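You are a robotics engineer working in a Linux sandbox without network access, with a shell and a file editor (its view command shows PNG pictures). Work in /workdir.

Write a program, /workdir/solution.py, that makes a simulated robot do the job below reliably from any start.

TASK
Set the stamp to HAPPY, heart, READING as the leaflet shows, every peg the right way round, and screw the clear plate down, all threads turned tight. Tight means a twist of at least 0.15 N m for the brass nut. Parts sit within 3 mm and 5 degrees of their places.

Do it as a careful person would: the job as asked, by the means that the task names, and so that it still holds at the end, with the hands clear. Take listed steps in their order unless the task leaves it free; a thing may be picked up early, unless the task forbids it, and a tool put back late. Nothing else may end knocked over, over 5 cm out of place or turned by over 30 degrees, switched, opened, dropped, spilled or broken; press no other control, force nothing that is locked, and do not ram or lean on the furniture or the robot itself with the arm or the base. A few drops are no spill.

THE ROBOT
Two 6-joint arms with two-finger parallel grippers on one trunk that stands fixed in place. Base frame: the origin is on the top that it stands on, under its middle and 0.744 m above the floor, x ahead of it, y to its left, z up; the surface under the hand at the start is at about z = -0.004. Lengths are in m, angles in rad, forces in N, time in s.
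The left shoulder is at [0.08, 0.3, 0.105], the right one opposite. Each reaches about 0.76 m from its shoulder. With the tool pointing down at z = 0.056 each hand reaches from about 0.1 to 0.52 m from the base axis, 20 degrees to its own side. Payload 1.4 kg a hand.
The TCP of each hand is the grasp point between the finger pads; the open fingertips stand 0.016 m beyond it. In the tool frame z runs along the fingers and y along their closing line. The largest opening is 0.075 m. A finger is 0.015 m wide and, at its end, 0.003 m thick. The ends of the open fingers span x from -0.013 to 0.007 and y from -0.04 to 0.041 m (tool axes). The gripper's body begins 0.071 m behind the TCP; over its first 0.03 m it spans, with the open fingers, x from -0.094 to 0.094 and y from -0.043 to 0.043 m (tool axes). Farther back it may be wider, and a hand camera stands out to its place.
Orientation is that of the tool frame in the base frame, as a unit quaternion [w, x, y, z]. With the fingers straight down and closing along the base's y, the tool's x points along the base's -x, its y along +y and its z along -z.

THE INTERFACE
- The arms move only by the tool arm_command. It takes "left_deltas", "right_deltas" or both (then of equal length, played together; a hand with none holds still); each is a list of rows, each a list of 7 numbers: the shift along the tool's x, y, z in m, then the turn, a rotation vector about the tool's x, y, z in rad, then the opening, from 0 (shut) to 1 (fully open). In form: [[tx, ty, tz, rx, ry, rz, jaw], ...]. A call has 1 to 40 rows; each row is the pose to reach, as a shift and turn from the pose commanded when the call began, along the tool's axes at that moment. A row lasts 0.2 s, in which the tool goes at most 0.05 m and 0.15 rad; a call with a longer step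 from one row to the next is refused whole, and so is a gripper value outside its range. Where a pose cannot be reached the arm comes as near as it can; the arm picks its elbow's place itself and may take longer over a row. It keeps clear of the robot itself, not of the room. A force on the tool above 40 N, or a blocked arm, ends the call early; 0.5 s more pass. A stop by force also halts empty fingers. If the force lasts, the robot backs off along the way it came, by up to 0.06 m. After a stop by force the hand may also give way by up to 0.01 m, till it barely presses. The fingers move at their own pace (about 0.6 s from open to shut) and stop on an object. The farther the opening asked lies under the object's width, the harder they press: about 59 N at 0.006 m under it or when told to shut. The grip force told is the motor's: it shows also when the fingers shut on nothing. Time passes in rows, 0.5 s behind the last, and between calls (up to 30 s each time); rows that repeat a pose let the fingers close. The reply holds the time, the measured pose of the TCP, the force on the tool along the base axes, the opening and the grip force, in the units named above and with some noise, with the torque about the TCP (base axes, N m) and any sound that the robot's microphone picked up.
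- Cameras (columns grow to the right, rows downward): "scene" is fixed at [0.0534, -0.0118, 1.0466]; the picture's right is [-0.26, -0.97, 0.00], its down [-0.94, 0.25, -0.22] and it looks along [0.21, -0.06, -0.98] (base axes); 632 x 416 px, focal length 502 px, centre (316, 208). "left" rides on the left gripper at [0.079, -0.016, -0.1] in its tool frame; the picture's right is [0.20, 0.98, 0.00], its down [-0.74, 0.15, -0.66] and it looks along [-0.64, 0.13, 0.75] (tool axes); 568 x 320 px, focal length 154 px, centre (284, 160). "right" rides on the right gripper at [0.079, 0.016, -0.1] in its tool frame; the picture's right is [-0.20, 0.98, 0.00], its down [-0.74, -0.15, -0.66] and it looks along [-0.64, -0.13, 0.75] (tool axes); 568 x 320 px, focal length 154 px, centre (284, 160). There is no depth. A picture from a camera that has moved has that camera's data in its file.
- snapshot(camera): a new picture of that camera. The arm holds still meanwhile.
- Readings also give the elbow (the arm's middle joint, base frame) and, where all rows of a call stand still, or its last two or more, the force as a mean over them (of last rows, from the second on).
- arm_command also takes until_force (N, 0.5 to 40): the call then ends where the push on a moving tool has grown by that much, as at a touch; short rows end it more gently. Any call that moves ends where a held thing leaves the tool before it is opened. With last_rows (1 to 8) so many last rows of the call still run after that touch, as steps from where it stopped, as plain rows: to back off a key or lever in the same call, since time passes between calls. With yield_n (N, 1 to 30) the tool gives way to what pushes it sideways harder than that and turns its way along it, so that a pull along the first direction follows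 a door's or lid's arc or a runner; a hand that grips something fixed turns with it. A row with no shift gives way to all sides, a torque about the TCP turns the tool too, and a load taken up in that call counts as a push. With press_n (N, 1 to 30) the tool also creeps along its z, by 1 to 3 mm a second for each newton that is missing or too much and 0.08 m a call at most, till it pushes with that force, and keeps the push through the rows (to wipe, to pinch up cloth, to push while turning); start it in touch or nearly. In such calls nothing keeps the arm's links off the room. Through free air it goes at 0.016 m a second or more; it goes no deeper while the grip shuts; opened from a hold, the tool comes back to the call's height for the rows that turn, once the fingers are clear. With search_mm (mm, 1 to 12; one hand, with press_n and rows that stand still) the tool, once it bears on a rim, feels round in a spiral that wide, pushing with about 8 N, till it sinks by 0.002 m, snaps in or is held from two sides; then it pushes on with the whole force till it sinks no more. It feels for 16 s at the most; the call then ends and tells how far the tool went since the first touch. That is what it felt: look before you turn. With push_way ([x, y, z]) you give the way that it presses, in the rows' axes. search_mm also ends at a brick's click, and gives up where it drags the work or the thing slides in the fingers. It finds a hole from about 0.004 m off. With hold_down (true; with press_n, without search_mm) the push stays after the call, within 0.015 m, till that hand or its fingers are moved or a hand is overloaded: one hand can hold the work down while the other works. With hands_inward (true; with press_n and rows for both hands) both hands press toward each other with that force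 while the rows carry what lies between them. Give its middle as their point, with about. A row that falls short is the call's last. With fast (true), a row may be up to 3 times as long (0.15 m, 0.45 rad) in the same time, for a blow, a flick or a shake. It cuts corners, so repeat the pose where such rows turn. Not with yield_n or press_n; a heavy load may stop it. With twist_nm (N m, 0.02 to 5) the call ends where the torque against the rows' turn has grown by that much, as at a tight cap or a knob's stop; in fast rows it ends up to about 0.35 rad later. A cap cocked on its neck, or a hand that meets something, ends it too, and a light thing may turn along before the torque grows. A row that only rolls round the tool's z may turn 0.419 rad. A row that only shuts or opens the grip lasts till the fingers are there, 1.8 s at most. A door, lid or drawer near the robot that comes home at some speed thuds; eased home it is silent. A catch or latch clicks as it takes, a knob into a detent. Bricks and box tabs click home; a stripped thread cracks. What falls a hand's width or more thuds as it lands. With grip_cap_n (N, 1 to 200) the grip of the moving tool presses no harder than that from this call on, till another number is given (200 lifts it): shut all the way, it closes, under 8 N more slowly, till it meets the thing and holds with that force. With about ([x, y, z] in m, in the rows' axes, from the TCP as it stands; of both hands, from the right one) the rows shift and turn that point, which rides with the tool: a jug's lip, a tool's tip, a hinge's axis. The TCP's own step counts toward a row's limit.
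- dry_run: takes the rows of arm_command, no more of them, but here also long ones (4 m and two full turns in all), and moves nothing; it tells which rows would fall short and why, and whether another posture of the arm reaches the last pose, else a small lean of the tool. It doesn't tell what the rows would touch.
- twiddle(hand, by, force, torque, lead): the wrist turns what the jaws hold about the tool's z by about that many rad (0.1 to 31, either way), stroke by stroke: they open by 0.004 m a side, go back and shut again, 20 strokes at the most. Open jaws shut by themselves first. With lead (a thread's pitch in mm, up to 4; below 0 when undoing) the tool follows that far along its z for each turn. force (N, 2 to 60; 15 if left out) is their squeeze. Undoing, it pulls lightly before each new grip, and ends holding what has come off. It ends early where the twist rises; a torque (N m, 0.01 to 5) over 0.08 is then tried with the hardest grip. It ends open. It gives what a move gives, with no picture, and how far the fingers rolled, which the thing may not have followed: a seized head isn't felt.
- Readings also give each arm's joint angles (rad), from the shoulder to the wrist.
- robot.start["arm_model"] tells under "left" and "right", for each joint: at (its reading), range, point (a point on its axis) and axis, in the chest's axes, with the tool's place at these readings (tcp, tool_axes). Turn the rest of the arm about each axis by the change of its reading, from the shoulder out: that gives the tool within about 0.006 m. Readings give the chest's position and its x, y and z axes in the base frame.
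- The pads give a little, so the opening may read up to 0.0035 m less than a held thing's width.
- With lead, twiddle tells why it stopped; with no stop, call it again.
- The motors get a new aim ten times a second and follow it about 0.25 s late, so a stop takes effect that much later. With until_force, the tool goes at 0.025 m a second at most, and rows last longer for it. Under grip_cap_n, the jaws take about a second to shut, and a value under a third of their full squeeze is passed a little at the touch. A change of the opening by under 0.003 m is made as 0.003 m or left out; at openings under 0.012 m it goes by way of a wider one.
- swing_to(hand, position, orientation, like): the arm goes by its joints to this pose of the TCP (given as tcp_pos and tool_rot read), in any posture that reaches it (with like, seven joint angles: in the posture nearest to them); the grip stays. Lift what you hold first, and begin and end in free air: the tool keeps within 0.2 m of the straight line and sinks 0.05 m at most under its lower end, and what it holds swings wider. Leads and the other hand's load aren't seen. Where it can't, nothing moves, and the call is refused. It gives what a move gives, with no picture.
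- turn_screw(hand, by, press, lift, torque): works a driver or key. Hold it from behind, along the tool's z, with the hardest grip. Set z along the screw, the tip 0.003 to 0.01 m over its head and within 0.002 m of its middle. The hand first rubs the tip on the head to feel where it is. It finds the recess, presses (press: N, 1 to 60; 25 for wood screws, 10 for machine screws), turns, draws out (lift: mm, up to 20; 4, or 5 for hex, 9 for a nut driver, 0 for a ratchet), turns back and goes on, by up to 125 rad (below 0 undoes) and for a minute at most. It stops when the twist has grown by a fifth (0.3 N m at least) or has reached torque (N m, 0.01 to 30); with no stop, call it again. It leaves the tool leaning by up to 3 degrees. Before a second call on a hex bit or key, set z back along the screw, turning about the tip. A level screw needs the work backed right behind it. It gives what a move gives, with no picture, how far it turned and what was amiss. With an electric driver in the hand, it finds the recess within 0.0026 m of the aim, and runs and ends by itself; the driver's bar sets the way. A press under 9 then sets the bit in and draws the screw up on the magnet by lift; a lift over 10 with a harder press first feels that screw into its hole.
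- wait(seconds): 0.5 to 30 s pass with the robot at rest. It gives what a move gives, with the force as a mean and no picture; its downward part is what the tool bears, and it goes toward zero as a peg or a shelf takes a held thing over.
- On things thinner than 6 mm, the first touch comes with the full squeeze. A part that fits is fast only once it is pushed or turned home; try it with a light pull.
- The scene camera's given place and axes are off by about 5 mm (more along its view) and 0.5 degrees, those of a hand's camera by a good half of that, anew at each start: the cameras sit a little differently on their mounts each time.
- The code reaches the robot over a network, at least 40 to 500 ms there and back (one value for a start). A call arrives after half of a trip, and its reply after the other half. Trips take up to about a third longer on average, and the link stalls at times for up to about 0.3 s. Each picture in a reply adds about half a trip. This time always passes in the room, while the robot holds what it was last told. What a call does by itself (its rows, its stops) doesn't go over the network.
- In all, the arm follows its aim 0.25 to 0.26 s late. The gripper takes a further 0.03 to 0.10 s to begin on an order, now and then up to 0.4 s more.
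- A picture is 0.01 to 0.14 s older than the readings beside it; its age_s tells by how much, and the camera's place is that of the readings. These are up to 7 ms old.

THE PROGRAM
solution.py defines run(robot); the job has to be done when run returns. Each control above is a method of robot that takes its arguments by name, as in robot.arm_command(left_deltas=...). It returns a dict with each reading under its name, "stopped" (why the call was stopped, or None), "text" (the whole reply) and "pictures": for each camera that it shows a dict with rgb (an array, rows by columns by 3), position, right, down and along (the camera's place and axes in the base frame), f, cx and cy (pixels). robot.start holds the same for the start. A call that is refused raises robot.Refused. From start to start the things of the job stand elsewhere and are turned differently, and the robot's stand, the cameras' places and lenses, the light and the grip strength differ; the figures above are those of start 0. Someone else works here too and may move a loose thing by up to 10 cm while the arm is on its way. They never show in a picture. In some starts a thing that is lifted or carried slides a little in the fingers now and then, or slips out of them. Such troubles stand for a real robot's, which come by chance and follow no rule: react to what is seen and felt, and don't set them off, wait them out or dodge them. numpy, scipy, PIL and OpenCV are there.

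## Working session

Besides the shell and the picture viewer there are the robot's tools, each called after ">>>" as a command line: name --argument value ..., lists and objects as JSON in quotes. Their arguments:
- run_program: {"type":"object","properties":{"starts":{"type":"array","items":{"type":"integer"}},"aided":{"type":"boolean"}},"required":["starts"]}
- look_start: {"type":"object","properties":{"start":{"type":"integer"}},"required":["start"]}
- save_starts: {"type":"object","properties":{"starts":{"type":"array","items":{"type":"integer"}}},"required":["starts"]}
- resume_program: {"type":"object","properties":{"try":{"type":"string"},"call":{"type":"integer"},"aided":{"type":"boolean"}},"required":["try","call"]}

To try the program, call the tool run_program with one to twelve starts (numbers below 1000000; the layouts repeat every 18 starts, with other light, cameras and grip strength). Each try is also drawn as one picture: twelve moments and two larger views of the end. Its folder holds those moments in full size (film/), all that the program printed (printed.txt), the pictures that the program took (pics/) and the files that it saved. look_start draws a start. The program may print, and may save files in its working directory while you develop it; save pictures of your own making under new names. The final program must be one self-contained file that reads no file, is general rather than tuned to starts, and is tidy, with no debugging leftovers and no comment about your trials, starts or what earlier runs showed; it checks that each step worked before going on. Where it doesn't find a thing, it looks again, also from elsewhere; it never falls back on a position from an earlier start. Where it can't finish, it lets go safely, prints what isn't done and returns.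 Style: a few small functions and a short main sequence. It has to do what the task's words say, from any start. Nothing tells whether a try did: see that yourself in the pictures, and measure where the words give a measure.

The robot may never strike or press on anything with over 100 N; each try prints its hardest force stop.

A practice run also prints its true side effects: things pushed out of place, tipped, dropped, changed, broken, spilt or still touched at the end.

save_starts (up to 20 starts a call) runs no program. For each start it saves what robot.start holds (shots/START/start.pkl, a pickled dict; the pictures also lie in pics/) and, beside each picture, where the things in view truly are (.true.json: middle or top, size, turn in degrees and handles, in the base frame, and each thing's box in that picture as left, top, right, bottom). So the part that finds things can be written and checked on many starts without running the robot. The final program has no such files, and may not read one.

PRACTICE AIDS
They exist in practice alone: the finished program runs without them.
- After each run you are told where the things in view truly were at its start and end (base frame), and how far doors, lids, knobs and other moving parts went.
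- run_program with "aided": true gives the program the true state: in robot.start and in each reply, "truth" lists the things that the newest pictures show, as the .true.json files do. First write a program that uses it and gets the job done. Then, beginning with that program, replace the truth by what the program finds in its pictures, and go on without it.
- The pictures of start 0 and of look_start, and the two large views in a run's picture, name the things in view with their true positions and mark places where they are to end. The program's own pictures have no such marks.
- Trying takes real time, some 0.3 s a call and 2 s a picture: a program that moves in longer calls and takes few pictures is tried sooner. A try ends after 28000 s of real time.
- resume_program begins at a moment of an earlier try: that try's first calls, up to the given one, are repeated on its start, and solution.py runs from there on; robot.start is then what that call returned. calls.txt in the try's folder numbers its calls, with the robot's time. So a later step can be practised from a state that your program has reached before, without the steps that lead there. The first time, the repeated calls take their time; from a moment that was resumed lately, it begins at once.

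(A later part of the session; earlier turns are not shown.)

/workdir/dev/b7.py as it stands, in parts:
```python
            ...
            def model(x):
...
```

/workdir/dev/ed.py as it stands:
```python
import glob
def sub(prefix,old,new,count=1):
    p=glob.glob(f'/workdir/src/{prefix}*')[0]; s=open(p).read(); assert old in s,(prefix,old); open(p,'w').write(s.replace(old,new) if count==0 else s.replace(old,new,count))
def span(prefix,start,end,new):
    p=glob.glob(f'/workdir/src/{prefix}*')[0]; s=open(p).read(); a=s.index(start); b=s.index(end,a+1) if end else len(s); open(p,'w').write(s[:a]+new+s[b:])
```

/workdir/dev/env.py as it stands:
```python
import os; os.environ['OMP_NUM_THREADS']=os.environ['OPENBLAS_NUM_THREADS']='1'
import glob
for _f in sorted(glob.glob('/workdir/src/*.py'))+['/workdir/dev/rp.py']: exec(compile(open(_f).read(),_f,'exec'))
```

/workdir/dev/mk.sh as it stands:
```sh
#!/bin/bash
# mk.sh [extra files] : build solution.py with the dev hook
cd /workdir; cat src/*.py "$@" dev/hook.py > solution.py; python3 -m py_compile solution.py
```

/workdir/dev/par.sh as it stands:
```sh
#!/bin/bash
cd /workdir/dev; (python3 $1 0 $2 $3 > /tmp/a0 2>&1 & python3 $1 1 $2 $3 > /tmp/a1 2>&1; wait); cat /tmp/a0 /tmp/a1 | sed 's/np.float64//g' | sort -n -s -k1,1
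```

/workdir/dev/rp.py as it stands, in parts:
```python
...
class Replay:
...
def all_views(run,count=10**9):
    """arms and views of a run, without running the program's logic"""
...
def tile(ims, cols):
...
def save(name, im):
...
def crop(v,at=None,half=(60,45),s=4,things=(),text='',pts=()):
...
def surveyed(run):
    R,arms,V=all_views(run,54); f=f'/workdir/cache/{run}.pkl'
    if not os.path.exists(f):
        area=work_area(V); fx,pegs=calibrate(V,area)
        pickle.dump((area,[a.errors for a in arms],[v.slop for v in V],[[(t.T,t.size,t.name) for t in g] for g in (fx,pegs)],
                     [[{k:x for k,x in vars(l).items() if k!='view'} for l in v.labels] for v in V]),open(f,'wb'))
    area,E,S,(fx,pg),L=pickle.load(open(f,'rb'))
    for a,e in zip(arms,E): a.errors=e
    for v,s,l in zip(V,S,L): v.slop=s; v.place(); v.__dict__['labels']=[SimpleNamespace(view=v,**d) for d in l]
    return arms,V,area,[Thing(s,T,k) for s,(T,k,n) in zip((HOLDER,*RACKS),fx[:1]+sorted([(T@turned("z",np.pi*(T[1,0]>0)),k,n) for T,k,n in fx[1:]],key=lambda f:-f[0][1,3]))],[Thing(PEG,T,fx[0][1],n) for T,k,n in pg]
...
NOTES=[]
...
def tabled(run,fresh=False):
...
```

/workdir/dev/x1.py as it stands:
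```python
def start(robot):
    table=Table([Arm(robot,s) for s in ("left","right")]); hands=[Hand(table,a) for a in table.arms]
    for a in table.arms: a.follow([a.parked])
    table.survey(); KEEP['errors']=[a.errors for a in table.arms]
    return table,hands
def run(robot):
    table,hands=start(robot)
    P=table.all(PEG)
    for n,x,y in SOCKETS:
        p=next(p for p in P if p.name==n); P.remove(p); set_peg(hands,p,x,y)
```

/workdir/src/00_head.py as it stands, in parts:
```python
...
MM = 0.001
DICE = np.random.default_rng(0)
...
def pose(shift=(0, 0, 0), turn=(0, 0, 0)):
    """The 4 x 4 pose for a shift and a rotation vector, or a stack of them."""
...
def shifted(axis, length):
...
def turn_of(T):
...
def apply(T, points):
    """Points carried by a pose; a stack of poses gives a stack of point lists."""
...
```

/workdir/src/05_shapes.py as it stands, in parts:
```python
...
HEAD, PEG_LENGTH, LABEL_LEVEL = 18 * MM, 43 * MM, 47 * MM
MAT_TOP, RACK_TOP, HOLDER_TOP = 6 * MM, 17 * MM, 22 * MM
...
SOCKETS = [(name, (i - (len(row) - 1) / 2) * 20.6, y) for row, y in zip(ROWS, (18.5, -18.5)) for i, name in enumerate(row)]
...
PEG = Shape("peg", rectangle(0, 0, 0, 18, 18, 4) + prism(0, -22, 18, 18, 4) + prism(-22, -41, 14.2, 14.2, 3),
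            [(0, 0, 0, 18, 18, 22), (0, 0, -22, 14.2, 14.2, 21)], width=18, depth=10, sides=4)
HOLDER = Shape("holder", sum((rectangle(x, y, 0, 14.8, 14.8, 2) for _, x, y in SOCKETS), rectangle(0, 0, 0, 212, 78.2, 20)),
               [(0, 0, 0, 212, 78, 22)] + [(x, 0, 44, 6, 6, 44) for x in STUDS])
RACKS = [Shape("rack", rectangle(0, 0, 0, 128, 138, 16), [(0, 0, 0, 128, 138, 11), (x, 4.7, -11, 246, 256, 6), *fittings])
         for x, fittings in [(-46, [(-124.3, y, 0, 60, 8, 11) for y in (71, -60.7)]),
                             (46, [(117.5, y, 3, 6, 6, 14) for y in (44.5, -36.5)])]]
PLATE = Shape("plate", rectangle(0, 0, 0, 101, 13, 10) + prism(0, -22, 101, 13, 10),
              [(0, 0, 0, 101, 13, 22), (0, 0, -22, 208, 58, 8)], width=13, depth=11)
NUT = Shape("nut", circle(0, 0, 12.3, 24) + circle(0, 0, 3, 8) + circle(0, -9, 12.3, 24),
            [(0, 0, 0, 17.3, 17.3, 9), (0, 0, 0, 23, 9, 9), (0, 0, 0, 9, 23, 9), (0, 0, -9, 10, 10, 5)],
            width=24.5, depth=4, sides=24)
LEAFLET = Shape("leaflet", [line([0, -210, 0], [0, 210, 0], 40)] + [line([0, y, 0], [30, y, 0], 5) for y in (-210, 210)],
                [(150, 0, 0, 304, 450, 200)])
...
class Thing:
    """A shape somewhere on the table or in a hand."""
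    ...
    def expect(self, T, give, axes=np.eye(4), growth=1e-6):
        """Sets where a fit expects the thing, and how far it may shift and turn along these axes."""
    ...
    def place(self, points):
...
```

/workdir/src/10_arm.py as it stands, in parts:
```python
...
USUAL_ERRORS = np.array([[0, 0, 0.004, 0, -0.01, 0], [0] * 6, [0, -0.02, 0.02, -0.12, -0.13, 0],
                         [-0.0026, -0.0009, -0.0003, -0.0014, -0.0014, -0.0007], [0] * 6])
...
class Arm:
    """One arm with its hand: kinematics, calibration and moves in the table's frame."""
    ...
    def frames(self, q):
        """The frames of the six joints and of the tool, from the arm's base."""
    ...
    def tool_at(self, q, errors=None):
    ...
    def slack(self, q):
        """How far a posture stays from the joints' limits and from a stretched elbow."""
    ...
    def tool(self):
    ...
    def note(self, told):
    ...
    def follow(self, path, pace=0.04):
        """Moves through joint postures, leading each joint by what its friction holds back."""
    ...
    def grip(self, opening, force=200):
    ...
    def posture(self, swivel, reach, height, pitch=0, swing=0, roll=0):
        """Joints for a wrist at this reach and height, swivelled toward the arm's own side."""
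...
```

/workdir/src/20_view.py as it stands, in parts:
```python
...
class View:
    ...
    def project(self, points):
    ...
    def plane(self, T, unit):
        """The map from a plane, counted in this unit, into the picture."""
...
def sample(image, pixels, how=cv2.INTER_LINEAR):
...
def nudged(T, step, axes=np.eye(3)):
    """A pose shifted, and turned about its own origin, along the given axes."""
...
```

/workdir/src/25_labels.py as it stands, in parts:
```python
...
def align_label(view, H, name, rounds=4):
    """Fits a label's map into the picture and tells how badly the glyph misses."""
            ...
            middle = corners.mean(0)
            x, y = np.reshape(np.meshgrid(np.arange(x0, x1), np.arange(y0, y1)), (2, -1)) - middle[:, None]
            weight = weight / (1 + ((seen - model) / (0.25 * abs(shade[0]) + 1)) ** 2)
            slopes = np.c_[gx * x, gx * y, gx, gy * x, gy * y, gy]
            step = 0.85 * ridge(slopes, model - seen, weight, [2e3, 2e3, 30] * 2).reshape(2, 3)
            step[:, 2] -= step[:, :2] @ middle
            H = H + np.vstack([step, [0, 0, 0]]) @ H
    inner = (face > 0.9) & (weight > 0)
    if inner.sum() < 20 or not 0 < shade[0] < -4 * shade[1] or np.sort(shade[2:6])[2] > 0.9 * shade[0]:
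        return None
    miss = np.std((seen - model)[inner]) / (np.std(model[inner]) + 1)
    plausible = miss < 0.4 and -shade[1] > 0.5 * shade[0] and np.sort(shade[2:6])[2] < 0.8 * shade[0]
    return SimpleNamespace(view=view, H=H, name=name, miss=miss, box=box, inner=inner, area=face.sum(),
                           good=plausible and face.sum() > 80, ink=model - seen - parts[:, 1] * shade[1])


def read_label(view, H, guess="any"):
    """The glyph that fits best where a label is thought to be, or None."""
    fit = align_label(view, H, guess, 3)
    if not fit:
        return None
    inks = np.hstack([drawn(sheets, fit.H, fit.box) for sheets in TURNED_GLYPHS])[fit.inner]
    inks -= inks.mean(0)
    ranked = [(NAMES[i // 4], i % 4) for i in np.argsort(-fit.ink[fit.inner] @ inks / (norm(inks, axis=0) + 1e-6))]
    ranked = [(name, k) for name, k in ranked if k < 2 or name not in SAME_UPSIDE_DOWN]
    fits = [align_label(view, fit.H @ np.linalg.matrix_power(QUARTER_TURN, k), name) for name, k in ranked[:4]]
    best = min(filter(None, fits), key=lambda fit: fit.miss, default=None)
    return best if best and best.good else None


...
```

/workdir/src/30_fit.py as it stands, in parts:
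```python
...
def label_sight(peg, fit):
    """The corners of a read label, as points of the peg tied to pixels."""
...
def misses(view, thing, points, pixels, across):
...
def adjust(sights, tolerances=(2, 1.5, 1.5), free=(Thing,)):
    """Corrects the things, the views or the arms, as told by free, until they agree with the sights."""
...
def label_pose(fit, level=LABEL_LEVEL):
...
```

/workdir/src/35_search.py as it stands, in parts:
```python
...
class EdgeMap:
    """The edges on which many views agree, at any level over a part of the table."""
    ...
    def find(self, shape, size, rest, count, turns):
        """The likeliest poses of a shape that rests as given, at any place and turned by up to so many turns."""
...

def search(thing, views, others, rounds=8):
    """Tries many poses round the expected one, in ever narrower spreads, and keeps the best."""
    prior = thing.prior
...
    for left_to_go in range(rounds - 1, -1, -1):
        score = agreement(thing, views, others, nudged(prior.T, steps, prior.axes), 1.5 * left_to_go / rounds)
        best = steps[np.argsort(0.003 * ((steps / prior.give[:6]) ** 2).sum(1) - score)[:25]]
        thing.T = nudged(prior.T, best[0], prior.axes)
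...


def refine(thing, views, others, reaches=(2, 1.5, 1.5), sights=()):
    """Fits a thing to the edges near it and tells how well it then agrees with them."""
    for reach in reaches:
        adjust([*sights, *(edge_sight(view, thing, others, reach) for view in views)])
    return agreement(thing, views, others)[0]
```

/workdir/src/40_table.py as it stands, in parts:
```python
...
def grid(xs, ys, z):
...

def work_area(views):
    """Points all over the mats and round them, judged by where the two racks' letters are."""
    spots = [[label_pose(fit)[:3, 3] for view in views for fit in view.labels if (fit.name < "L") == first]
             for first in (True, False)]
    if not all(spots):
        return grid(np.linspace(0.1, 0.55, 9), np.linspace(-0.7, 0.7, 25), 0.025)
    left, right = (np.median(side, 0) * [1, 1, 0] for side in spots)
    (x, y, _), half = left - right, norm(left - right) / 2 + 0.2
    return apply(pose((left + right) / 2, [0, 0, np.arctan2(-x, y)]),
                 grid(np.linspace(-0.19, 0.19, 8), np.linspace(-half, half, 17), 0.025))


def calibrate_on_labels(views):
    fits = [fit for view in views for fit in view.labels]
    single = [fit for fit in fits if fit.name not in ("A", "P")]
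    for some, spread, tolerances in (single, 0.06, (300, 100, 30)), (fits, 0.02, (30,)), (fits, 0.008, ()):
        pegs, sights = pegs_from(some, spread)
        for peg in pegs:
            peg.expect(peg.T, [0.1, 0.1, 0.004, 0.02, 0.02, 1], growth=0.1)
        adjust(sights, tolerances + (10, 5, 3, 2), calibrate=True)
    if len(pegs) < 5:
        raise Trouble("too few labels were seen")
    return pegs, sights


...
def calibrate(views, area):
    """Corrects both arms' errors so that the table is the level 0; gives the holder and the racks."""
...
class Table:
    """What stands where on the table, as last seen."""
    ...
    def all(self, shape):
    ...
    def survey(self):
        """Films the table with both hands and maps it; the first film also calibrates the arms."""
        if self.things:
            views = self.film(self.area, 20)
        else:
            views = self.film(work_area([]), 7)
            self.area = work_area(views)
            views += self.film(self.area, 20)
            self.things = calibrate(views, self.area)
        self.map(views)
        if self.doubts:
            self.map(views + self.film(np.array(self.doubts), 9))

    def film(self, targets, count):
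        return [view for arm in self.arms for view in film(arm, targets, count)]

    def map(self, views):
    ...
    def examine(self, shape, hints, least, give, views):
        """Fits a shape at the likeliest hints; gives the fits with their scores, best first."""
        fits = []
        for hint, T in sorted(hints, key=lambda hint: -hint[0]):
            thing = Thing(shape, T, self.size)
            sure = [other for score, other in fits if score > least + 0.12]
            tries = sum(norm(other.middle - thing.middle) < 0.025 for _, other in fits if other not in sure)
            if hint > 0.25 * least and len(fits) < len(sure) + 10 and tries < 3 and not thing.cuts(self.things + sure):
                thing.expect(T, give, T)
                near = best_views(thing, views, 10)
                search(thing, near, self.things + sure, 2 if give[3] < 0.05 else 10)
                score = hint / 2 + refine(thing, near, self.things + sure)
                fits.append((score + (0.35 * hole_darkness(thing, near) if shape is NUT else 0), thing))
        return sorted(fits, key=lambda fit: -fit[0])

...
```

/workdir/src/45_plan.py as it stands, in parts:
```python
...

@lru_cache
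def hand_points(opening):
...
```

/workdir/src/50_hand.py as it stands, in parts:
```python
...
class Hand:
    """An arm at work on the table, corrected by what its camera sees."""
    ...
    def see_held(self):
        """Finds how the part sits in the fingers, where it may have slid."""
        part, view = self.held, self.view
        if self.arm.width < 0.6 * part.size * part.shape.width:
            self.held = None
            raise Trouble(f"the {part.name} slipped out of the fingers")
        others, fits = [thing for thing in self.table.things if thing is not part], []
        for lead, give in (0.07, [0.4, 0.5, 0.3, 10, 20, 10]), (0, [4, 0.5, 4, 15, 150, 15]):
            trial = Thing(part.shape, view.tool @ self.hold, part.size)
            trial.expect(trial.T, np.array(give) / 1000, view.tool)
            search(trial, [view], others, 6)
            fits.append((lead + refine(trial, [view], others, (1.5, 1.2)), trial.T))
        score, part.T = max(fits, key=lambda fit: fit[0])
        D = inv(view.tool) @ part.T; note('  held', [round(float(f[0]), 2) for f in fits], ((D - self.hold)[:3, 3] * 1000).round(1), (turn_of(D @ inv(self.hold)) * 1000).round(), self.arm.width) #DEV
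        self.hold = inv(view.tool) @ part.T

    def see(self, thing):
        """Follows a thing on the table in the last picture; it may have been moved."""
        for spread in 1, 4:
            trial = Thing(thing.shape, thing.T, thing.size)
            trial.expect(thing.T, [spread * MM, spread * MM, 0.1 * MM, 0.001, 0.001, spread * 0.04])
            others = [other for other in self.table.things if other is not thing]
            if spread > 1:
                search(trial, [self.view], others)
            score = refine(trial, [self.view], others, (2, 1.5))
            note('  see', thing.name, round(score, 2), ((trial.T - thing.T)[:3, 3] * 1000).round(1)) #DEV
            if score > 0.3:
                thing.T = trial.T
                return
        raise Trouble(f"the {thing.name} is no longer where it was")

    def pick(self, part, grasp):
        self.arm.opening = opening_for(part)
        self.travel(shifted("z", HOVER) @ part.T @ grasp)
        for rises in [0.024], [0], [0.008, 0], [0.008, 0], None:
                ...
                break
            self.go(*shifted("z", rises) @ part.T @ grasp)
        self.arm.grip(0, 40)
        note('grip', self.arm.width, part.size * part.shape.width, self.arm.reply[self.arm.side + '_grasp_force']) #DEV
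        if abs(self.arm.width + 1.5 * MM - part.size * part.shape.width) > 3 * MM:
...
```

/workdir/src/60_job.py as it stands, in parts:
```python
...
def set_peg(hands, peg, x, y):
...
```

>>> run_program --starts '[12]'

```text
start 12: the program ran to its end; ended at 189 s after 123 calls; force stops 0; side effects: none; picture: runs/011_start12/film.png
truly, at the start (base frame, m): stamp holder middle [0.292, 0.098, 0.026], turned -6.0 degrees; letter a peg middle [0.46, 0.318, 0.021], turned -110.0 degrees; letter a peg middle [0.448, 0.283, 0.021], turned -110.0 degrees; letter d peg middle [0.422, 0.332, 0.021], turned -110.0 degrees; letter e peg middle [0.409, 0.297, 0.021], turned -110.0 degrees; letter g peg middle [0.396, 0.262, 0.021], turned -110.0 degrees; letter h peg middle [0.325, 0.367, 0.021], turned 2.0 degrees; letter i peg middle [0.313, 0.29, 0.021], turned -130.0 degrees; letter n peg middle [0.396, -0.104, 0.021], turned -161.0 degrees; letter p peg middle [0.315, -0.23, 0.021], turned -116.0 degrees; letter p peg middle [0.297, -0.112, 0.021], turned -101.0 degrees; letter r peg middle [0.29, -0.149, 0.021], turned -101.0 degrees; letter y peg middle [0.25, -0.141, 0.021], turned -101.0 degrees; heart peg middle [0.182, -0.141, 0.021], turned -151.0 degrees; press plate middle [0.464, 0.46, 0.013], turned 161.0 degrees; brass nut middle [0.331, -0.338, 0.002], turned 4.0 degrees
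truly, at the end (base frame, m): stamp holder middle [0.292, 0.098, 0.026], turned -6.0 degrees; letter a peg middle [0.46, 0.318, 0.021], turned -110.0 degrees; letter a peg middle [0.448, 0.283, 0.021], turned -110.0 degrees; letter d peg middle [0.422, 0.332, 0.021], turned -110.0 degrees; letter e peg middle [0.409, 0.297, 0.021], turned -110.0 degrees; letter g peg middle [0.396, 0.262, 0.021], turned -110.0 degrees; letter h peg middle [0.325, 0.367, 0.021], turned 2.0 degrees; letter i peg middle [0.313, 0.29, 0.021], turned -130.0 degrees; letter n peg middle [0.396, -0.104, 0.021], turned -161.0 degrees; letter p peg middle [0.315, -0.23, 0.021], turned -116.0 degrees; letter p peg middle [0.297, -0.112, 0.021], turned -101.0 degrees; letter r peg middle [0.29, -0.149, 0.021], turned -101.0 degrees; letter y peg middle [0.25, -0.141, 0.021], turned -101.0 degrees; heart peg middle [0.182, -0.141, 0.021], turned -151.0 degrees; press plate middle [0.464, 0.46, 0.013], turned 161.0 degrees; brass nut middle [0.331, -0.338, 0.002], turned 4.0 degrees
Traceback (most recent call last):
  File "solution.py", line 1404, in run
    try: _run(TAP)
         ~~~~^^^^^
  File "solution.py", line 1374, in run
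    table,hands=start(robot)
                ~~~~~^^^^^^^
  File "solution.py", line 1371, in start
    table.survey(); KEEP['errors']=[a.errors for a in table.arms]
    ~~~~~~~~~~~~^^
  File "solution.py", line 1021, in survey
    self.things = calibrate(views, self.area)
                  ~~~~~~~~~^^^^^^^^^^^^^^^^^^
  File "solution.py", line 978, in calibrate
    pegs, sights = calibrate_on_labels(views)
                   ~~~~~~~~~~~~~~~~~~~^^^^^^^
  File "solution.py", line 957, in calibrate_on_labels
    adjust(sights, tolerances + (10, 5, 3, 2), calibrate=True)
    ~~~~~~^^^^^^^^^^^^^^^^^^^^^^^^^^^^^^^^^^^^^^^^^^^^^^^^^^^^
TypeError: adjust() got an unexpected keyword argument 'calibrate'
```

```bash
cd /workdir/dev; sed -i 's/(10, 5, 3, 2), calibrate=True)/(10, 5, 3, 2), (Thing, View, Arm))/' ../src/40_table.py; ./mk.sh dev/x1.py
cat > re.sh <<'EOF'
#!/bin/bash
# replay solution.py against a recorded run
mkdir -p /tmp/re; cd /tmp/re; OMP_NUM_THREADS=1 python3 - $1 <<'PY'
import sys
exec(compile(open('/workdir/solution.py').read(),'/workdir/solution.py','exec')); _n=note,NOTES
exec(open('/workdir/dev/rp.py').read()); note,NOTES=_n
try: run(Replay(sys.argv[1]))
except End: print('END')
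PY
EOF
chmod +x re.sh; ./re.sh 011_start12; cat /tmp/re/notes.txt
```

```text
Traceback (most recent call last):
  File "/workdir/solution.py", line 1404, in run
    try: _run(TAP)
         ~~~~^^^^^
  File "/workdir/solution.py", line 1374, in run
    table,hands=start(robot)
                ~~~~~^^^^^^^
  File "/workdir/solution.py", line 1371, in start
    table.survey(); KEEP['errors']=[a.errors for a in table.arms]
    ~~~~~~~~~~~~^^
  File "/workdir/solution.py", line 1021, in survey
    self.things = calibrate(views, self.area)
                  ~~~~~~~~~^^^^^^^^^^^^^^^^^^
  File "/workdir/solution.py", line 987, in calibrate
    raise Trouble("the pictures don't agree on the holder and the racks")
Trouble: the pictures don't agree on the holder and the racks

[123 189s] cpu 17
```

```bash
cd /workdir/dev; cat > c2.py <<'EOF'
from env import *
R,arms,V=all_views('011_start12'); area=work_area(V[:14])
pegs,sights=calibrate_on_labels(V); print(len(pegs),[p.name for p in pegs],np.median([p.size for p in pegs]),np.median(abs(np.concatenate([misses(*s) for s in sights]))))
size=np.median([p.size for p in pegs]); E=EdgeMap(V,area.min(0),area.max(0)); fl=LABEL_LEVEL-0.0485*size
print([(s,T[:2,3]) for s,T in E.find(HOLDER,size,shifted('z',fl+HOLDER_TOP*size),2,1)+E.find(RACKS[0],size,pose([0,0,fl+RACK_TOP*size],[0,0,-np.pi]),3,0.5)])
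print([(n,r['stopped']) for n,k,r in R.log if r.get('stopped')])
for a in arms: print(a.errors)
EOF
python3 c2.py
```

```text
17 ['heart', 'U', 'P', 'Y', 'N', 'K', 'P', 'O', 'S', 'R', 'B', 'I', 'G', 'H', 'A', 'E', 'A'] 0.9231783803710051 0.3409370802910213
[(np.float32(0.58786684), array([0.2938, 0.0947])), (np.float32(0.2709835), array([0.2913, 0.0622])), (np.float32(0.7294601), array([ 0.2913, -0.1503])), (np.float32(0.34358007), array([ 0.2613, -0.1453])), (np.float32(0.33908603), array([ 0.2413, -0.1403]))]
[]
[[ 0.0087  0.      0.0045 -0.0002 -0.013  -0.    ]
 [-0.0025  0.0071  0.0076  0.0217  0.0125 -0.0212]
 [ 0.     -0.0177  0.0382 -0.1012 -0.106   0.0068]
 [-0.0028 -0.0012 -0.0009 -0.0008 -0.0012 -0.0009]
 [ 0.0005  0.0028 -0.0001  0.0048 -0.0008 -0.0011]]
[[-0.0087  0.      0.0074  0.0014 -0.0113  0.    ]
 [ 0.014  -0.0019  0.0081 -0.044   0.066   0.0516]
 [-0.     -0.0218  0.0112 -0.0888 -0.1169  0.0202]
 [-0.0031 -0.0009 -0.0007 -0.001  -0.0013 -0.001 ]
 [-0.0019 -0.0004  0.0026  0.0008 -0.0031 -0.0017]]
```

```bash
cd /workdir/dev; cat > c2.py <<'EOF'
from env import *
R,arms,V=all_views('011_start12')
for W in V[:14],V: area=work_area(W); print(area.min(0),area.max(0))
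print([''.join(l.name[0] for l in v.labels) for v in V[:14]])
print([(l.name,label_pose(l)[1,3].round(2)) for v in V[:14] for l in v.labels if l.name<'L'])
EOF
python3 c2.py | sed 's/np.float64//g'
```

```text
[ 0.0757 -0.3734  0.025 ] [0.5367 0.2973 0.025 ]
[ 0.0632 -0.3817  0.025 ] [0.599  0.4869 0.025 ]
['', 'YIBH', '', 'NSYORYA', 'PSNNYPU', 'NKI', 'B', 'PS', '', 'N', 'PSBhNYPU', 'NDUPK', 'hYPAB', '']
[('I', (0.29)), ('B', (0.33)), ('H', (0.37)), ('A', (-0.11)), ('K', (0.26)), ('I', (0.28)), ('B', (-0.12)), ('B', (-0.15)), ('D', (-0.16)), ('K', (0.24)), ('A', (-0.11)), ('B', (-0.1))]
```

```bash
cd /workdir/dev; python3 - <<'EOF'
from ed import *
span('40','def work_area','def calibrate_on','''def work_area(left, right):
    """Points all over the mats of the two racks, and round them."""
    x, y, _ = left.middle - right.middle
    half = np.hypot(x, y) / 2 + 0.2
    return apply(pose((left.middle + right.middle) / 2, [0, 0, np.arctan2(-x, y)]),
                 grid(np.linspace(-0.19, 0.19, 8), np.linspace(-half, half, 17), 0.015))


''')
span('40','''        if self.things:
            views''','''        self.map(views)
''','''        views = self.film(self.area, 20) if self.things else self.first_films()
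''')
sub('40','''    def film(self''','''    def first_films(self):
        views, self.area = [], grid(np.linspace(0.1, 0.55, 9), np.linspace(-0.65, 0.65, 25), 0.025)
        for arm in self.arms:
            arm.errors = USUAL_ERRORS.copy()
        for count in 12 + 3 * self.setbacks, 16:
            views += self.film(self.area, count)
            fixtures = calibrate(views, self.area)
            self.area = work_area(*fixtures[1:])
        self.things = fixtures
        return views

    def film(self''')
EOF
./mk.sh dev/x1.py; sed -i 's/area=work_area(V); fx,pegs=calibrate(V,area)/fx,pegs=calibrate(V,grid([.1,.55],[-.65,.65],0)); area=work_area(*fx[1:])/' rp.py; python3 -c "
from env import *
tb,V=tabled('011_start12'); print([t.name for t in tb.things])"
```

```text
Traceback (most recent call last):
  File "<string>", line 3, in <module>
    tb,V=tabled('011_start12'); print([t.name for t in tb.things])
         ~~~~~~^^^^^^^^^^^^^^^
  File "/workdir/dev/rp.py", line 102, in tabled
    arms,V,area,fx,lp=surveyed(run); tb=Table(arms); tb.area=area; tb.things=fx; f=f'/workdir/cache/{run}_map.pkl'; tb.size=fx[0].size
                      ~~~~~~~~^^^^^
  File "/workdir/dev/rp.py", line 61, in surveyed
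    fx,pegs=calibrate(V,grid([.1,.55],[-.65,.65],0)); area=work_area(*fx[1:])
    ^^^^^^^
ValueError: too many values to unpack (expected 2)
```

>>> run_program --starts '[12]'

```text
start 12: the program ran to its end; ended at 295 s after 167 calls; force stops 0; side effects: peg h is still touched; picture: runs/012_start12/film.png
truly, at the start (base frame, m): stamp holder middle [0.292, 0.098, 0.026], turned -6.0 degrees; letter a peg middle [0.46, 0.318, 0.021], turned -110.0 degrees; letter a peg middle [0.448, 0.283, 0.021], turned -110.0 degrees; letter d peg middle [0.422, 0.332, 0.021], turned -110.0 degrees; letter e peg middle [0.409, 0.297, 0.021], turned -110.0 degrees; letter g peg middle [0.396, 0.262, 0.021], turned -110.0 degrees; letter h peg middle [0.325, 0.367, 0.021], turned 2.0 degrees; letter i peg middle [0.313, 0.29, 0.021], turned -130.0 degrees; letter n peg middle [0.396, -0.104, 0.021], turned -161.0 degrees; letter p peg middle [0.315, -0.23, 0.021], turned -116.0 degrees; letter p peg middle [0.297, -0.112, 0.021], turned -101.0 degrees; letter r peg middle [0.29, -0.149, 0.021], turned -101.0 degrees; letter y peg middle [0.25, -0.141, 0.021], turned -101.0 degrees; heart peg middle [0.182, -0.141, 0.021], turned -151.0 degrees; press plate middle [0.464, 0.46, 0.013], turned 161.0 degrees; brass nut middle [0.331, -0.338, 0.002], turned 4.0 degrees
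truly, at the end (base frame, m): stamp holder middle [0.292, 0.098, 0.026], turned -6.0 degrees; letter a peg middle [0.46, 0.318, 0.021], turned -110.0 degrees; letter a peg middle [0.448, 0.283, 0.021], turned -110.0 degrees; letter d peg middle [0.422, 0.332, 0.021], turned -110.0 degrees; letter e peg middle [0.409, 0.297, 0.021], turned -110.0 degrees; letter g peg middle [0.396, 0.262, 0.021], turned -110.0 degrees; letter h peg middle [0.259, 0.112, 0.037], turned 169.0 degrees; letter n peg middle [0.396, -0.104, 0.021], turned -161.0 degrees; letter p peg middle [0.297, -0.112, 0.021], turned -101.0 degrees; heart peg middle [0.182, -0.141, 0.021], turned -151.0 degrees; press plate middle [0.464, 0.46, 0.013], turned 161.0 degrees; tea towel middle [0.199, -0.518, 0.013], its own corners [[0.076, -0.532, -0.003], [0.173, -0.505, -0.003], [0.261, -0.596, -0.003], [0.197, -0.411, -0.004]], 24% lying open; letter u peg middle [0.257, -0.104, 0.021], turned -101.0 degrees; letter b peg middle [0.435, 0.248, 0.021], turned -110.0 degrees; letter o peg middle [0.33, -0.157, 0.021], turned -101.0 degrees; letter board middle [0.427, 0.335, 0.004], turned -110.0 degrees
Traceback (most recent call last):
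  File "solution.py", line 1405, in run
    try: _run(TAP)
         ~~~~^^^^^
  File "solution.py", line 1378, in run
    p=next(p for p in P if p.name==n); P.remove(p); set_peg(hands,p,x,y)
                                                    ~~~~~~~^^^^^^^^^^^^^
  File "solution.py", line 1362, in set_peg
    seat = hand.insert(seat, 21 * MM * peg.size)
  File "solution.py", line 1335, in insert
    raise Trouble(f"the {part.name} did not go in")
<run_path>.Trouble: the H did not go in
```

```bash
cd /workdir; cat > dev/n.sh <<'EOF'
#!/bin/bash
cat /workdir/runs/$1*/notes.txt | sed 's/  */ /g; s/\[ /[/g; s/ \]/]/g; s/\. / /g; s/\.\]/]/g; s/ [0-9]*s\]/]/'
EOF
chmod +x dev/n.sh; dev/n.sh 012 | head -34; dev/n.sh 012 | grep PECK
cat >> dev/rp.py <<'EOF'
def glances(run):
    """the views of a run's glances, with the things as then believed"""
    R,arms,V=all_views(run); out={}; SH={s.name:s for s in (HOLDER,LEAFLET,PEG,PLATE,NUT)}
    for v in V:
        if v.call in R.keep['views']:
            v.T,v.tool,th,h=R.keep['views'][v.call]; v.things=[Thing(SH.get(s) or RACKS[i-1],T,k,n) for i,(s,T,k,n) in enumerate(th)]
            v.held=None if h is None else v.things[h]; out[v.call]=v
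    return out
EOF
cat > dev/g.py <<'EOF'
from env import *
# g.py run first last [halfwidth halfheight scale z overlay]
G=glances(sys.argv[1]+'*'); a=[float(x) for x in sys.argv[2:]]; a+=[0,0,36,36,4,25,1][len(a):]
ims=[crop(v,apply(v.tool,[0,0,a[5]*MM]),(a[2],a[3]),a[4],v.things if a[6] else ()) for c,v in G.items() if a[0]<=c<=a[1]]
save('a',tile(ims,min(len(ims),int(1500//ims[0].shape[1]))))
EOF
cd dev; python3 g.py 012 120 146
```

```text
[124] rejected peg 0.49 [0.4051 0.2771 0.0441]
[124] rejected plate 0.5 [0.3979 0.5911 0.0536]
[124] rejected nut 0.58 [0.2035 -0.4229 0.0028]
[124] rejected peg 0.61 [0.2012 -0.425 0.0063]
[124] plan H left cost 0.0 tilt 0.0 True
[126] miss [-0 0.6 -3.4 -1.1 14 1.7] slop [1 0.3 0.2 -1.1 8.1 -0.1]
[126] see H 0.49 [-0.4 -0 -0]
[128] miss [1 -0.2 2.7 1.4 -4.5 -3.5] slop [0.7 0.4 0.7 -0.8 7.8 0.6]
[128] see H 0.46 [0 -0.1 -0]
[130] miss [-0.7 0.1 1.5 -0.8 0.6 1.8] slop [0.9 0.5 0.2 -0.9 7.9 0.4]
[130] see H 0.55 [-0.2 -0 -0]
[131] grip 0.0155 0.01631764507776177 36.6
[135] miss [-2.3 -0.6 0.2 -4.9 13 -0.9] slop [0.2 0.2 -0.2 -3.9 0.9 0.4]
[135] held [0.35, 0.41] [-0.2 -0 3.3] [-23 316 -2] 0.0155
[135] see holder 0.79 [0 0 0]
[137] miss [1.8 0.6 -0.3 8.2 -14.6 -0.6] slop [-0.3 -0 0.4 1.3 -0.1 0.1]
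[137] held [0.21, 0.33] [-4.2 -0.3 2.7] [7 -304 -4] 0.0155
[137] see holder 0.77 [0 0 -0]
[139] miss [1.5 -0.3 0 -5.4 7.6 -3.1] slop [1 0.2 0.2 -2.9 4 -1.1]
[139] held [0.44, 0.45] [0.6 -1 -4.4] [31 143 -6] 0.0155
[141] miss [-0.4 0.6 3.3 0.1 -3.9 -0.6] slop [0.5 0.4 0.8 -0.4 0.5 -1.6]
[141] held [0.42, 0.52] [5.9 -0.2 -5.9] [5 -133 -2] 0.0155
[141] see holder 0.77 [-0 0 -0]
[141] PECK H 0 [0.8 -2.2] 2.3 [7.6 -0.2 -0.1] [1.2, -0.4, 6.1]
[143] miss [-0.8 1.6 9.8 8.3 -4.4 9.4] slop [0.2 0.3 1.1 -0.1 1.2 0.4]
[143] held [0.52, 0.44] [0.2 -0.1 0] [1 15 0] 0.0155
[143] see holder 0.78 [0 0 -0]
[143] PECK H 1 [1 -2.7] 3.8 [-1.4 0.1 0.5] [0.3, -2.0, 10.5]
[145] miss [1.1 -1.8 9.7 -1.2 -4.9 -5.7] slop [0.4 0.6 1 -2.3 -0.9 1.3]
[145] held [0.34, 0.26] [-0.2 -1.3 -0] [15 -55 -1] 0.0155
[145] see holder 0.79 [0 -0 -0]
[145] PECK H 2 [0.5 4] 3.7 [3.1 -0.6 -0.4] [0.4, -0.7, 8.4]
[147] miss [-0.8 0.7 9.6 -0.6 -6.8 -0.2] slop [-0.1 0.3 0.5 -0.4 -1 0.8]
[147] held [0.52, 0.45] [0.2 -0 0.1] [1 26 -1] 0.0155
[141] PECK H 0 [0.8 -2.2] 2.3 [7.6 -0.2 -0.1] [1.2, -0.4, 6.1]
[143] PECK H 1 [1 -2.7] 3.8 [-1.4 0.1 0.5] [0.3, -2.0, 10.5]
[145] PECK H 2 [0.5 4] 3.7 [3.1 -0.6 -0.4] [0.4, -0.7, 8.4]
[147] PECK H 3 [0.7 -1.9] 3.5 [-1.5 0.3 0.1] [-0.3, -0.2, 7.9]
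[149] PECK H 4 [0.4 1.2] 3.6 [0.1 -0.5 0.1] [-0.6, -0.9, 11.6]
[151] PECK H 5 [0.7 0.2] 2.8 [12.9 -0.9 -0.4] [-0.1, -0.9, 10.3]
[153] PECK H 6 [0.8 1] 5.3 [0.5 0.6 0.3] [-0.5, -1.4, 8.6]
[155] PECK H 7 [0.8 1.8] 5.2 [0.4 0.4 -0.1] [-0.8, -0.1, 7.0]
[157] PECK H 8 [0.8 0.4] 5.3 [12.7 -1.1 -0.4] [-0.6, -3.3, 9.6]
[159] PECK H 9 [1.1 1.6] 7.6 [1.2 0.5 -0.5] [-0.3, -2.0, 6.6]
[161] PECK H 10 [1.1 1.5] 7.4 [0.8 0.3 0.6] [-2.5, -0.8, 9.5]
[163] PECK H 11 [1.1 1.3] 7.2 [0.1 0.3 0.3] [-1.1, -3.1, 7.7]
[165] PECK H 12 [1.2 0.9] 7.1 [0.3 -0 0.4] [-1.1, -4.4, 8.3]
[167] PECK H 13 [1 0.6] 6.1 [-0.5 0.3 0.6] [-1.7, -3.8, 7.5]
```

View /workdir/v/a.png

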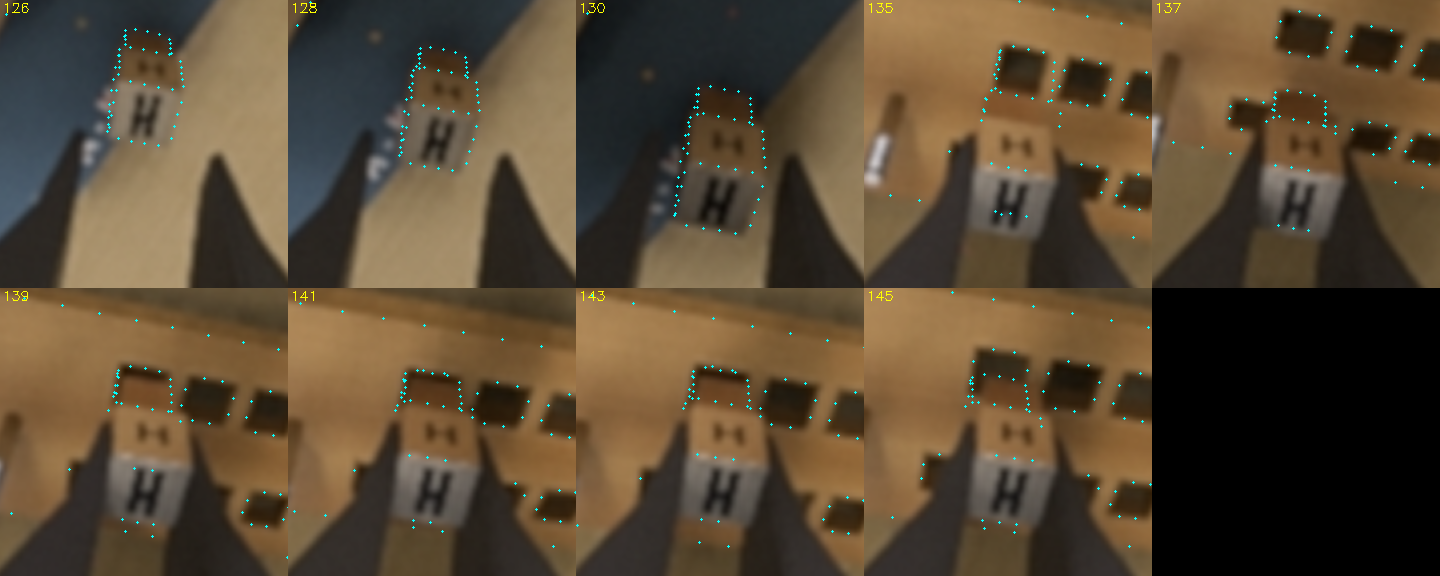

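```bash
cd /workdir/dev; cat > c2.py <<'EOF'
from env import *
G=glances('012*'); v=G[130]; P=[t for t in v.things if t.shape is PEG]
print(np.sort([p.T[2,3]/p.size*1000 for p in P]).round(1), v.things[0].T[2,3]/P[0].size)
p=next(p for p in P if p.name=='H'); h0=inv(v.tool)@p.T; print(h0[:3,3]*1000,turn_of(h0))
for c,v in G.items():
    if not v.held and c!=130: continue
    t=Thing(PEG,v.tool@h0,p.size,'H'); fit=align_label(v,v.plane(t.T,HEAD*t.size),'H',6); o=[]
    for give in [1.5,1.5,0.2,5,5,20],[4,1.5,4,10,150,20]:
        t.expect(v.tool@h0,np.array(give)/1000,v.tool); adjust([label_sight(t,fit)],(10,10,10)); D=inv(v.tool)@t.T
        o+=[((D-h0)[:3,3]*1000).round(2),(turn_of(D@inv(h0))*1000).round()]
    if c<152: print(c,round(fit.miss,2),*o)
EOF
python3 c2.py
```

```text
[48.8 48.9 49.  49.  49.1 49.1 49.1 49.1 49.1 49.2 49.2 49.2 49.2 49.2 49.2 49.3 49.3 49.5] 0.022418507722559634
[ 0.7458 -0.6696  1.333 ] [-2.2227  2.2187 -0.0001]Traceback (most recent call last):
  File "/workdir/dev/c2.py", line 9, in <module>
    t.expect(v.tool@h0,np.array(give)/1000,v.tool); adjust([label_sight(t,fit)],(10,10,10)); D=inv(v.tool)@t.T
                                                            ~~~~~~~~~~~^^^^^^^
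  File "/workdir/src/30_fit.py", line 6, in label_sight
    turns = [np.roll(mapped(fit.H, SQUARE), k, 0) for k in range(4)]
                            ^^^^^
AttributeError: 'NoneType' object has no attribute 'H'
```

```bash
cd /workdir/dev; python3 - <<'EOF'
from ed import *
span('25','    if inner.sum() < 20 or not','def read_label','''    if inner.sum() < 20 or not 0 < shade[0] < -4 * shade[1]:
        return None
    miss, surround = np.std((seen - model)[inner]) / (np.std(model[inner]) + 1), np.sort(shade[2:6])[2] / shade[0]
    good = miss < 0.4 and -shade[1] > 0.5 * shade[0] and surround < 0.8 and face.sum() > 80
    return SimpleNamespace(view=view, H=H, name=name, miss=miss, box=box, inner=inner, area=face.sum(),
                           surround=surround, good=good, ink=model - seen - parts[:, 1] * shade[1])


''')
sub('25','''    if not fit:
        return None
    inks''','''    if not fit or fit.surround > 0.9:
        return None
    inks''')
EOF
python3 c2.py
```

```text
[48.8 48.9 49.  49.  49.1 49.1 49.1 49.1 49.1 49.2 49.2 49.2 49.2 49.2 49.2 49.3 49.3 49.5] 0.022418507722559634
[ 0.7458 -0.6696  1.333 ] [-2.2227  2.2187 -0.0001]
130 0.25 [-1.31 -0.14  0.05] [-1.  2. 35.] [-2.34  0.05  1.47] [-6. 65. 32.]
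135 0.33 [-1.73  0.79 -0.06] [  3.   2. -25.] [ 1.67  0.11 -4.64] [ 12. 104. -27.]
137 0.55 [-2.13  0.66 -0.1 ] [  4.   2. -33.] [ 3.66 -0.48 -7.86] [ 21. 151. -32.]
139 0.36 [-1.76  0.78 -0.08] [  2.   2. -11.] [ 2.28 -0.04 -5.51] [  8. 110. -13.]
141 0.32 [-1.64  0.8  -0.08] [  2.   2. -21.] [ 2.78 -0.09 -6.03] [ 10. 114. -22.]
143 0.32 [-1.8   0.79 -0.09] [  2.   1. -19.] [ 2.08  0.01 -5.31] [  8.  89. -20.]
145 0.33 [-1.65  0.83 -0.08] [  2.   1. -25.] [ 2.45  0.   -5.62] [ 11.  98. -26.]
147 0.31 [-1.72  0.81 -0.09] [  2.   1. -20.] [ 2.18  0.02 -5.35] [  8.  83. -21.]
149 0.3 [-1.69  0.82 -0.09] [  2.   1. -18.] [ 1.96  0.08 -5.02] [  7.  75. -19.]
151 0.31 [-1.75  0.84 -0.11] [  3.  -0. -32.] [ 2.55 -0.03 -5.92] [ 13.  64. -32.]
```

```bash
cd /workdir/dev; python3 - <<'EOF'
from ed import *
span('35','def search(','def refine','''def likeness(peg, before):
    """A measure of how much a peg's label, in another view and for each of some poses, looks as it does in this one."""
    spots = grid(*[np.linspace(-0.44, 0.44, 18) * HEAD * peg.size] * 2, 0)
    shading = np.linalg.qr(np.c_[spots + [0, 0, 1], spots[:, :2] ** 2])[0]

    def pattern(view, poses):
        shades = np.log(sample(view.white, view.project(apply(poses, spots)), cv2.INTER_CUBIC).clip(0) + 20)
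        shades -= shades @ shading @ shading.T
        return shades / (norm(shades, axis=1, keepdims=True) + 1e-6)

    known = pattern(before, peg.T[None])[0]
    return lambda view, poses: pattern(view, poses) @ known


def search(thing, rate, rounds=8):
    """Rates many poses round the expected one, in ever narrower spreads; keeps the best and gives its rating."""
    prior = thing.prior
    steps = DICE.normal(size=(600, 6)) * prior.give[:6] * (np.arange(600) > 0)[:, None]
    for left_to_go in range(rounds - 1, -1, -1):
        score = rate(nudged(prior.T, steps, prior.axes), 1.5 * left_to_go / rounds)
        best = steps[np.argsort(0.002 * ((steps / prior.give[:6]) ** 2).sum(1) - score)[:25]]
        thing.T = nudged(prior.T, best[0], prior.axes)
        steps = np.vstack([best, DICE.choice(best, 175) + 0.5 * best.std(0) * DICE.normal(size=(175, 6))])
    return score.max()


''')
sub('40','search(thing, near, self.things + sure, 2','search(thing, partial(agreement, thing, near, self.things + sure), 2')
sub('50','search(trial, [self.view], others)','search(trial, partial(agreement, trial, [self.view], others))')
sub('00','lru_cache','lru_cache, partial')
EOF
cat > c2.py <<'EOF'
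from env import *
G=glances('012*'); v=G[130]; P=[t for t in v.things if t.shape is PEG]
p=next(p for p in P if p.name=='H'); h0=inv(v.tool)@p.T; like=likeness(p,v)
for c,v in G.items():
    if not v.held and c!=130: continue
    t=Thing(PEG,v.tool@h0,p.size,'H'); o=[]
    for give in [1.5,1.5,0.2,5,5,20],[4,1.5,4,10,150,20]:
        t.expect(v.tool@h0,np.array(give)/1000,v.tool); s=search(t,lambda P,b:like(v,P),10); D=inv(v.tool)@t.T
        o+=[round(s,3),((D-h0)[:3,3]*1000).round(2),(turn_of(D@inv(h0))*1000).round()]
        if give[0]<2: tip=apply(inv(v.things[0].T),t.place([0,0,-0.043]))*1000-np.array([*SOCKETS[0][1:],0])*t.size
    if c<162: print(c,*o,tip.round(1))
EOF
python3 c2.py | sed 's/  */ /g'
```

```text
130 1.0 [0. 0. 0.] [ 0. 0. -0.] 1.0 [0. 0. 0.] [ 0. 0. -0.] [ 52. 254. -15.1]
135 0.958 [-0.5 0.86 -0. ] [ 0. 0. -24.] 0.958 [-1.31 1.07 1.12] [ -1. 14. -26.] [-2.6 -1.6 21.2]
137 0.881 [-0.45 0.89 0.02] [ -1. 1. -32.] 0.885 [-2.21 1.27 2.49] [ -4. 19. -28.] [ 1.7 -10.1 16.7]
139 0.944 [-0.37 0.89 -0.02] [ 0. 1. -26.] 0.945 [-2.17 1.28 2.45] [ 1. -8. -24.] [ 1.2 3.2 10. ]
141 0.953 [-0.45 0.88 0.01] [ -0. 1. -25.] 0.955 [-0.4 0.87 -0.08] [ 1. 8. -28.] [ 1.7 -1.9 -1.1]
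143 0.966 [-0.46 0.86 -0.01] [ 1. 1. -27.] 0.963 [-1.09 0.98 0.91] [ 1. -30. -17.] [ 1.6 -1.7 -0.3]
145 0.961 [-0.43 0.9 -0. ] [ -0. -0. -25.] 0.962 [-1.23 1.04 1.12] [ 5. -3. -17.] [ 4.1 -6.2 -0.4]
147 0.964 [-0.44 0.88 -0.01] [ 1. -0. -28.] 0.964 [-1.84 1.19 1.89] [ -3. -46. -19.] [ 3.9 -1.3 -0.6]
149 0.966 [-0.4 0.87 -0.05] [ -0. -1. -24.] 0.964 [-2.66 1.36 2.83] [ -5. -45. -24.] [ 5.2 -4.7 -0.2]
151 0.967 [-0.44 0.87 -0.03] [ 0. 0. -23.] 0.969 [-1.13 1. 0.82] [ 0. -26. -32.] [ 7. -3.9 -0.2]
153 0.965 [-0.45 0.85 -0.04] [ 0. -1. -25.] 0.967 [-1.66 1.11 1.63] [ -4. -56. -19.] [ 7.2 -3.8 0.8]
155 0.966 [-0.48 0.87 0.01] [ 0. 0. -21.] 0.968 [-0.74 0.91 0.38] [ -3. -38. -21.] [ 9.1 -4.6 0.9]
157 0.966 [-0.5 0.87 0.03] [ 0. -1. -20.] 0.967 [-1.9 1.16 1.91] [ 1. -41. -21.] [11. -2.6 0.9]
159 0.959 [-0.4 0.87 0.04] [ 1. -0. -25.] 0.962 [-1.95 1.17 2. ] [ -2. -41. -13.] [11.3 -1.4 2.4]
161 0.961 [-0.4 0.86 -0.01] [ 0. -0. -24.] 0.961 [-1.45 1.03 1.22] [ -4. 10. -29.] [12.1 0. 2.5]
```

```bash
cd /workdir/dev; python3 - <<'EOF'
from ed import *
span('35','        score = rate(','        thing.T = nudged','''        score = rate(nudged(prior.T, steps, prior.axes), 1.5 * left_to_go / rounds)
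        score -= 0.003 * ((steps / prior.give[:6]) ** 2).sum(1)
        best = steps[np.argsort(-score)[:25]]
''')
sub('35','0.44, 0.44','0.41, 0.41')
sub('35','lambda view, poses: pattern','lambda view, poses, _: pattern')
span('50','        others, fits = ','        score, part.T','''        others, fits = [thing for thing in self.table.things if thing is not part], []
        for lead, give in (0.03, [0.6, 0.6, 0.1, 3, 5, 4]), (0, [1.5, 0.6, 5, 5, 100, 5]):
            trial = Thing(part.shape, view.tool @ self.hold, part.size)
            trial.expect(trial.T, np.array(give) / 1000, view.tool)
            rate = partial(self.likeness, view) if self.likeness else partial(agreement, trial, [view], others)
            fits.append((lead + search(trial, rate), trial.T))
''')
sub('50','''        self.arm.grip(0, 40)
''','''        label_shows = part.shape is PEG and apply(inv(part.T), self.view.T[:3, 3])[2] > 0.04
        self.likeness = label_shows and likeness(part, self.view)
        self.arm.grip(0, 40)
''')
sub('50','for spread in 1, 4:','for spread in 0.5, 4:')
sub('50','spread * 0.04]','spread * 0.025]')
EOF
cat > x1.py <<'EOF'
def start(robot):
    table=Table([Arm(robot,s) for s in ("left","right")]); hands=[Hand(table,a) for a in table.arms]
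    for a in table.arms: a.follow([a.parked])
    table.survey(); KEEP['errors']=[a.errors for a in table.arms]
    return table,hands
def run(robot):
    table,hands=start(robot)
    a=table.arms[0]
    for az in 0,-0.8:
      for roll,pitch in (0,0),(0.8,0),(1.57,0),(0,-0.4):
        Q=[a.posture(az,r,0.075,pitch,0,roll) for r in (0.24,0.2,0.18,0.16,0.14,0.12)]; Q=[q for q in Q if a.slack(q)>0]
        D=inv(a.frames(a.order)[-1])@a.frames(np.array(Q))[-1]
        r=robot.dry_run(left_deltas=np.c_[D[:,:3,3],turn_of(D),[0.4]*len(D)].tolist()); note('DRY',az,roll,pitch,len(Q),a.tool_at(Q[-1])[:3,3],r['text'][:330])
    P=table.all(PEG)
    for n,x,y in SOCKETS:
        p=next(p for p in P if p.name==n); P.remove(p); set_peg(hands,p,x,y)
EOF
./mk.sh dev/x1.py
```

```text
(no output)
```

>>> run_program --starts '[12]'

```text
start 12: the program ran to its end; ended at 641 s after 385 calls; force stops 0; side effects: peg a is still touched; picture: runs/013_start12/film.png
truly, at the start (base frame, m): stamp holder middle [0.292, 0.098, 0.026], turned -6.0 degrees; letter a peg middle [0.46, 0.318, 0.021], turned -110.0 degrees; letter a peg middle [0.448, 0.283, 0.021], turned -110.0 degrees; letter d peg middle [0.422, 0.332, 0.021], turned -110.0 degrees; letter e peg middle [0.409, 0.297, 0.021], turned -110.0 degrees; letter g peg middle [0.396, 0.262, 0.021], turned -110.0 degrees; letter h peg middle [0.325, 0.367, 0.021], turned 2.0 degrees; letter i peg middle [0.313, 0.29, 0.021], turned -130.0 degrees; letter n peg middle [0.396, -0.104, 0.021], turned -161.0 degrees; letter p peg middle [0.315, -0.23, 0.021], turned -116.0 degrees; letter p peg middle [0.297, -0.112, 0.021], turned -101.0 degrees; letter r peg middle [0.29, -0.149, 0.021], turned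 -101.0 degrees; letter y peg middle [0.25, -0.141, 0.021], turned -101.0 degrees; heart peg middle [0.182, -0.141, 0.021], turned -151.0 degrees; press plate middle [0.464, 0.46, 0.013], turned 161.0 degrees; brass nut middle [0.331, -0.338, 0.002], turned 4.0 degrees
truly, at the end (base frame, m): stamp holder middle [0.291, 0.098, 0.026], turned -6.0 degrees; letter a peg middle [0.27, 0.082, 0.052], turned -8.0 degrees; letter a peg middle [0.265, 0.119, 0.017], turned -6.0 degrees; letter d peg middle [0.421, 0.332, 0.021], turned -110.0 degrees; letter e peg middle [0.267, 0.085, 0.024], turned 30.0 degrees; letter g peg middle [0.396, 0.262, 0.021], turned -110.0 degrees; letter h peg middle [0.247, 0.12, 0.017], turned 174.0 degrees; letter i peg middle [0.312, 0.29, 0.021], turned -130.0 degrees; letter n peg middle [0.397, -0.104, 0.021], turned -161.0 degrees; letter p peg middle [0.302, 0.114, 0.017], turned -7.0 degrees; letter p peg middle [0.284, 0.116, 0.017], turned -6.0 degrees; letter r peg middle [0.233, 0.088, 0.017], turned -7.0 degrees; press plate middle [0.464, 0.46, 0.013], turned 161.0 degrees; tea towel middle [0.199, -0.518, 0.013], its own corners [[0.076, -0.532, -0.003], [0.173, -0.505, -0.003], [0.261, -0.596, -0.003], [0.197, -0.411, -0.004]], 24% lying open; letter u peg middle [0.257, -0.104, 0.021], turned -101.0 degrees; letter k peg middle [0.357, 0.276, 0.021], turned -110.0 degrees
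Traceback (most recent call last):
  File "solution.py", line 1429, in run
    try: _run(TAP)
         ~~~~^^^^^
  File "solution.py", line 1402, in run
    p=next(p for p in P if p.name==n); P.remove(p); set_peg(hands,p,x,y)
                                                    ~~~~~~~^^^^^^^^^^^^^
  File "solution.py", line 1380, in set_peg
    seat = hand.insert(seat, 21 * MM * peg.size)
  File "solution.py", line 1353, in insert
    raise Trouble(f"the {part.name} did not go in")
<run_path>.Trouble: the A did not go in
```

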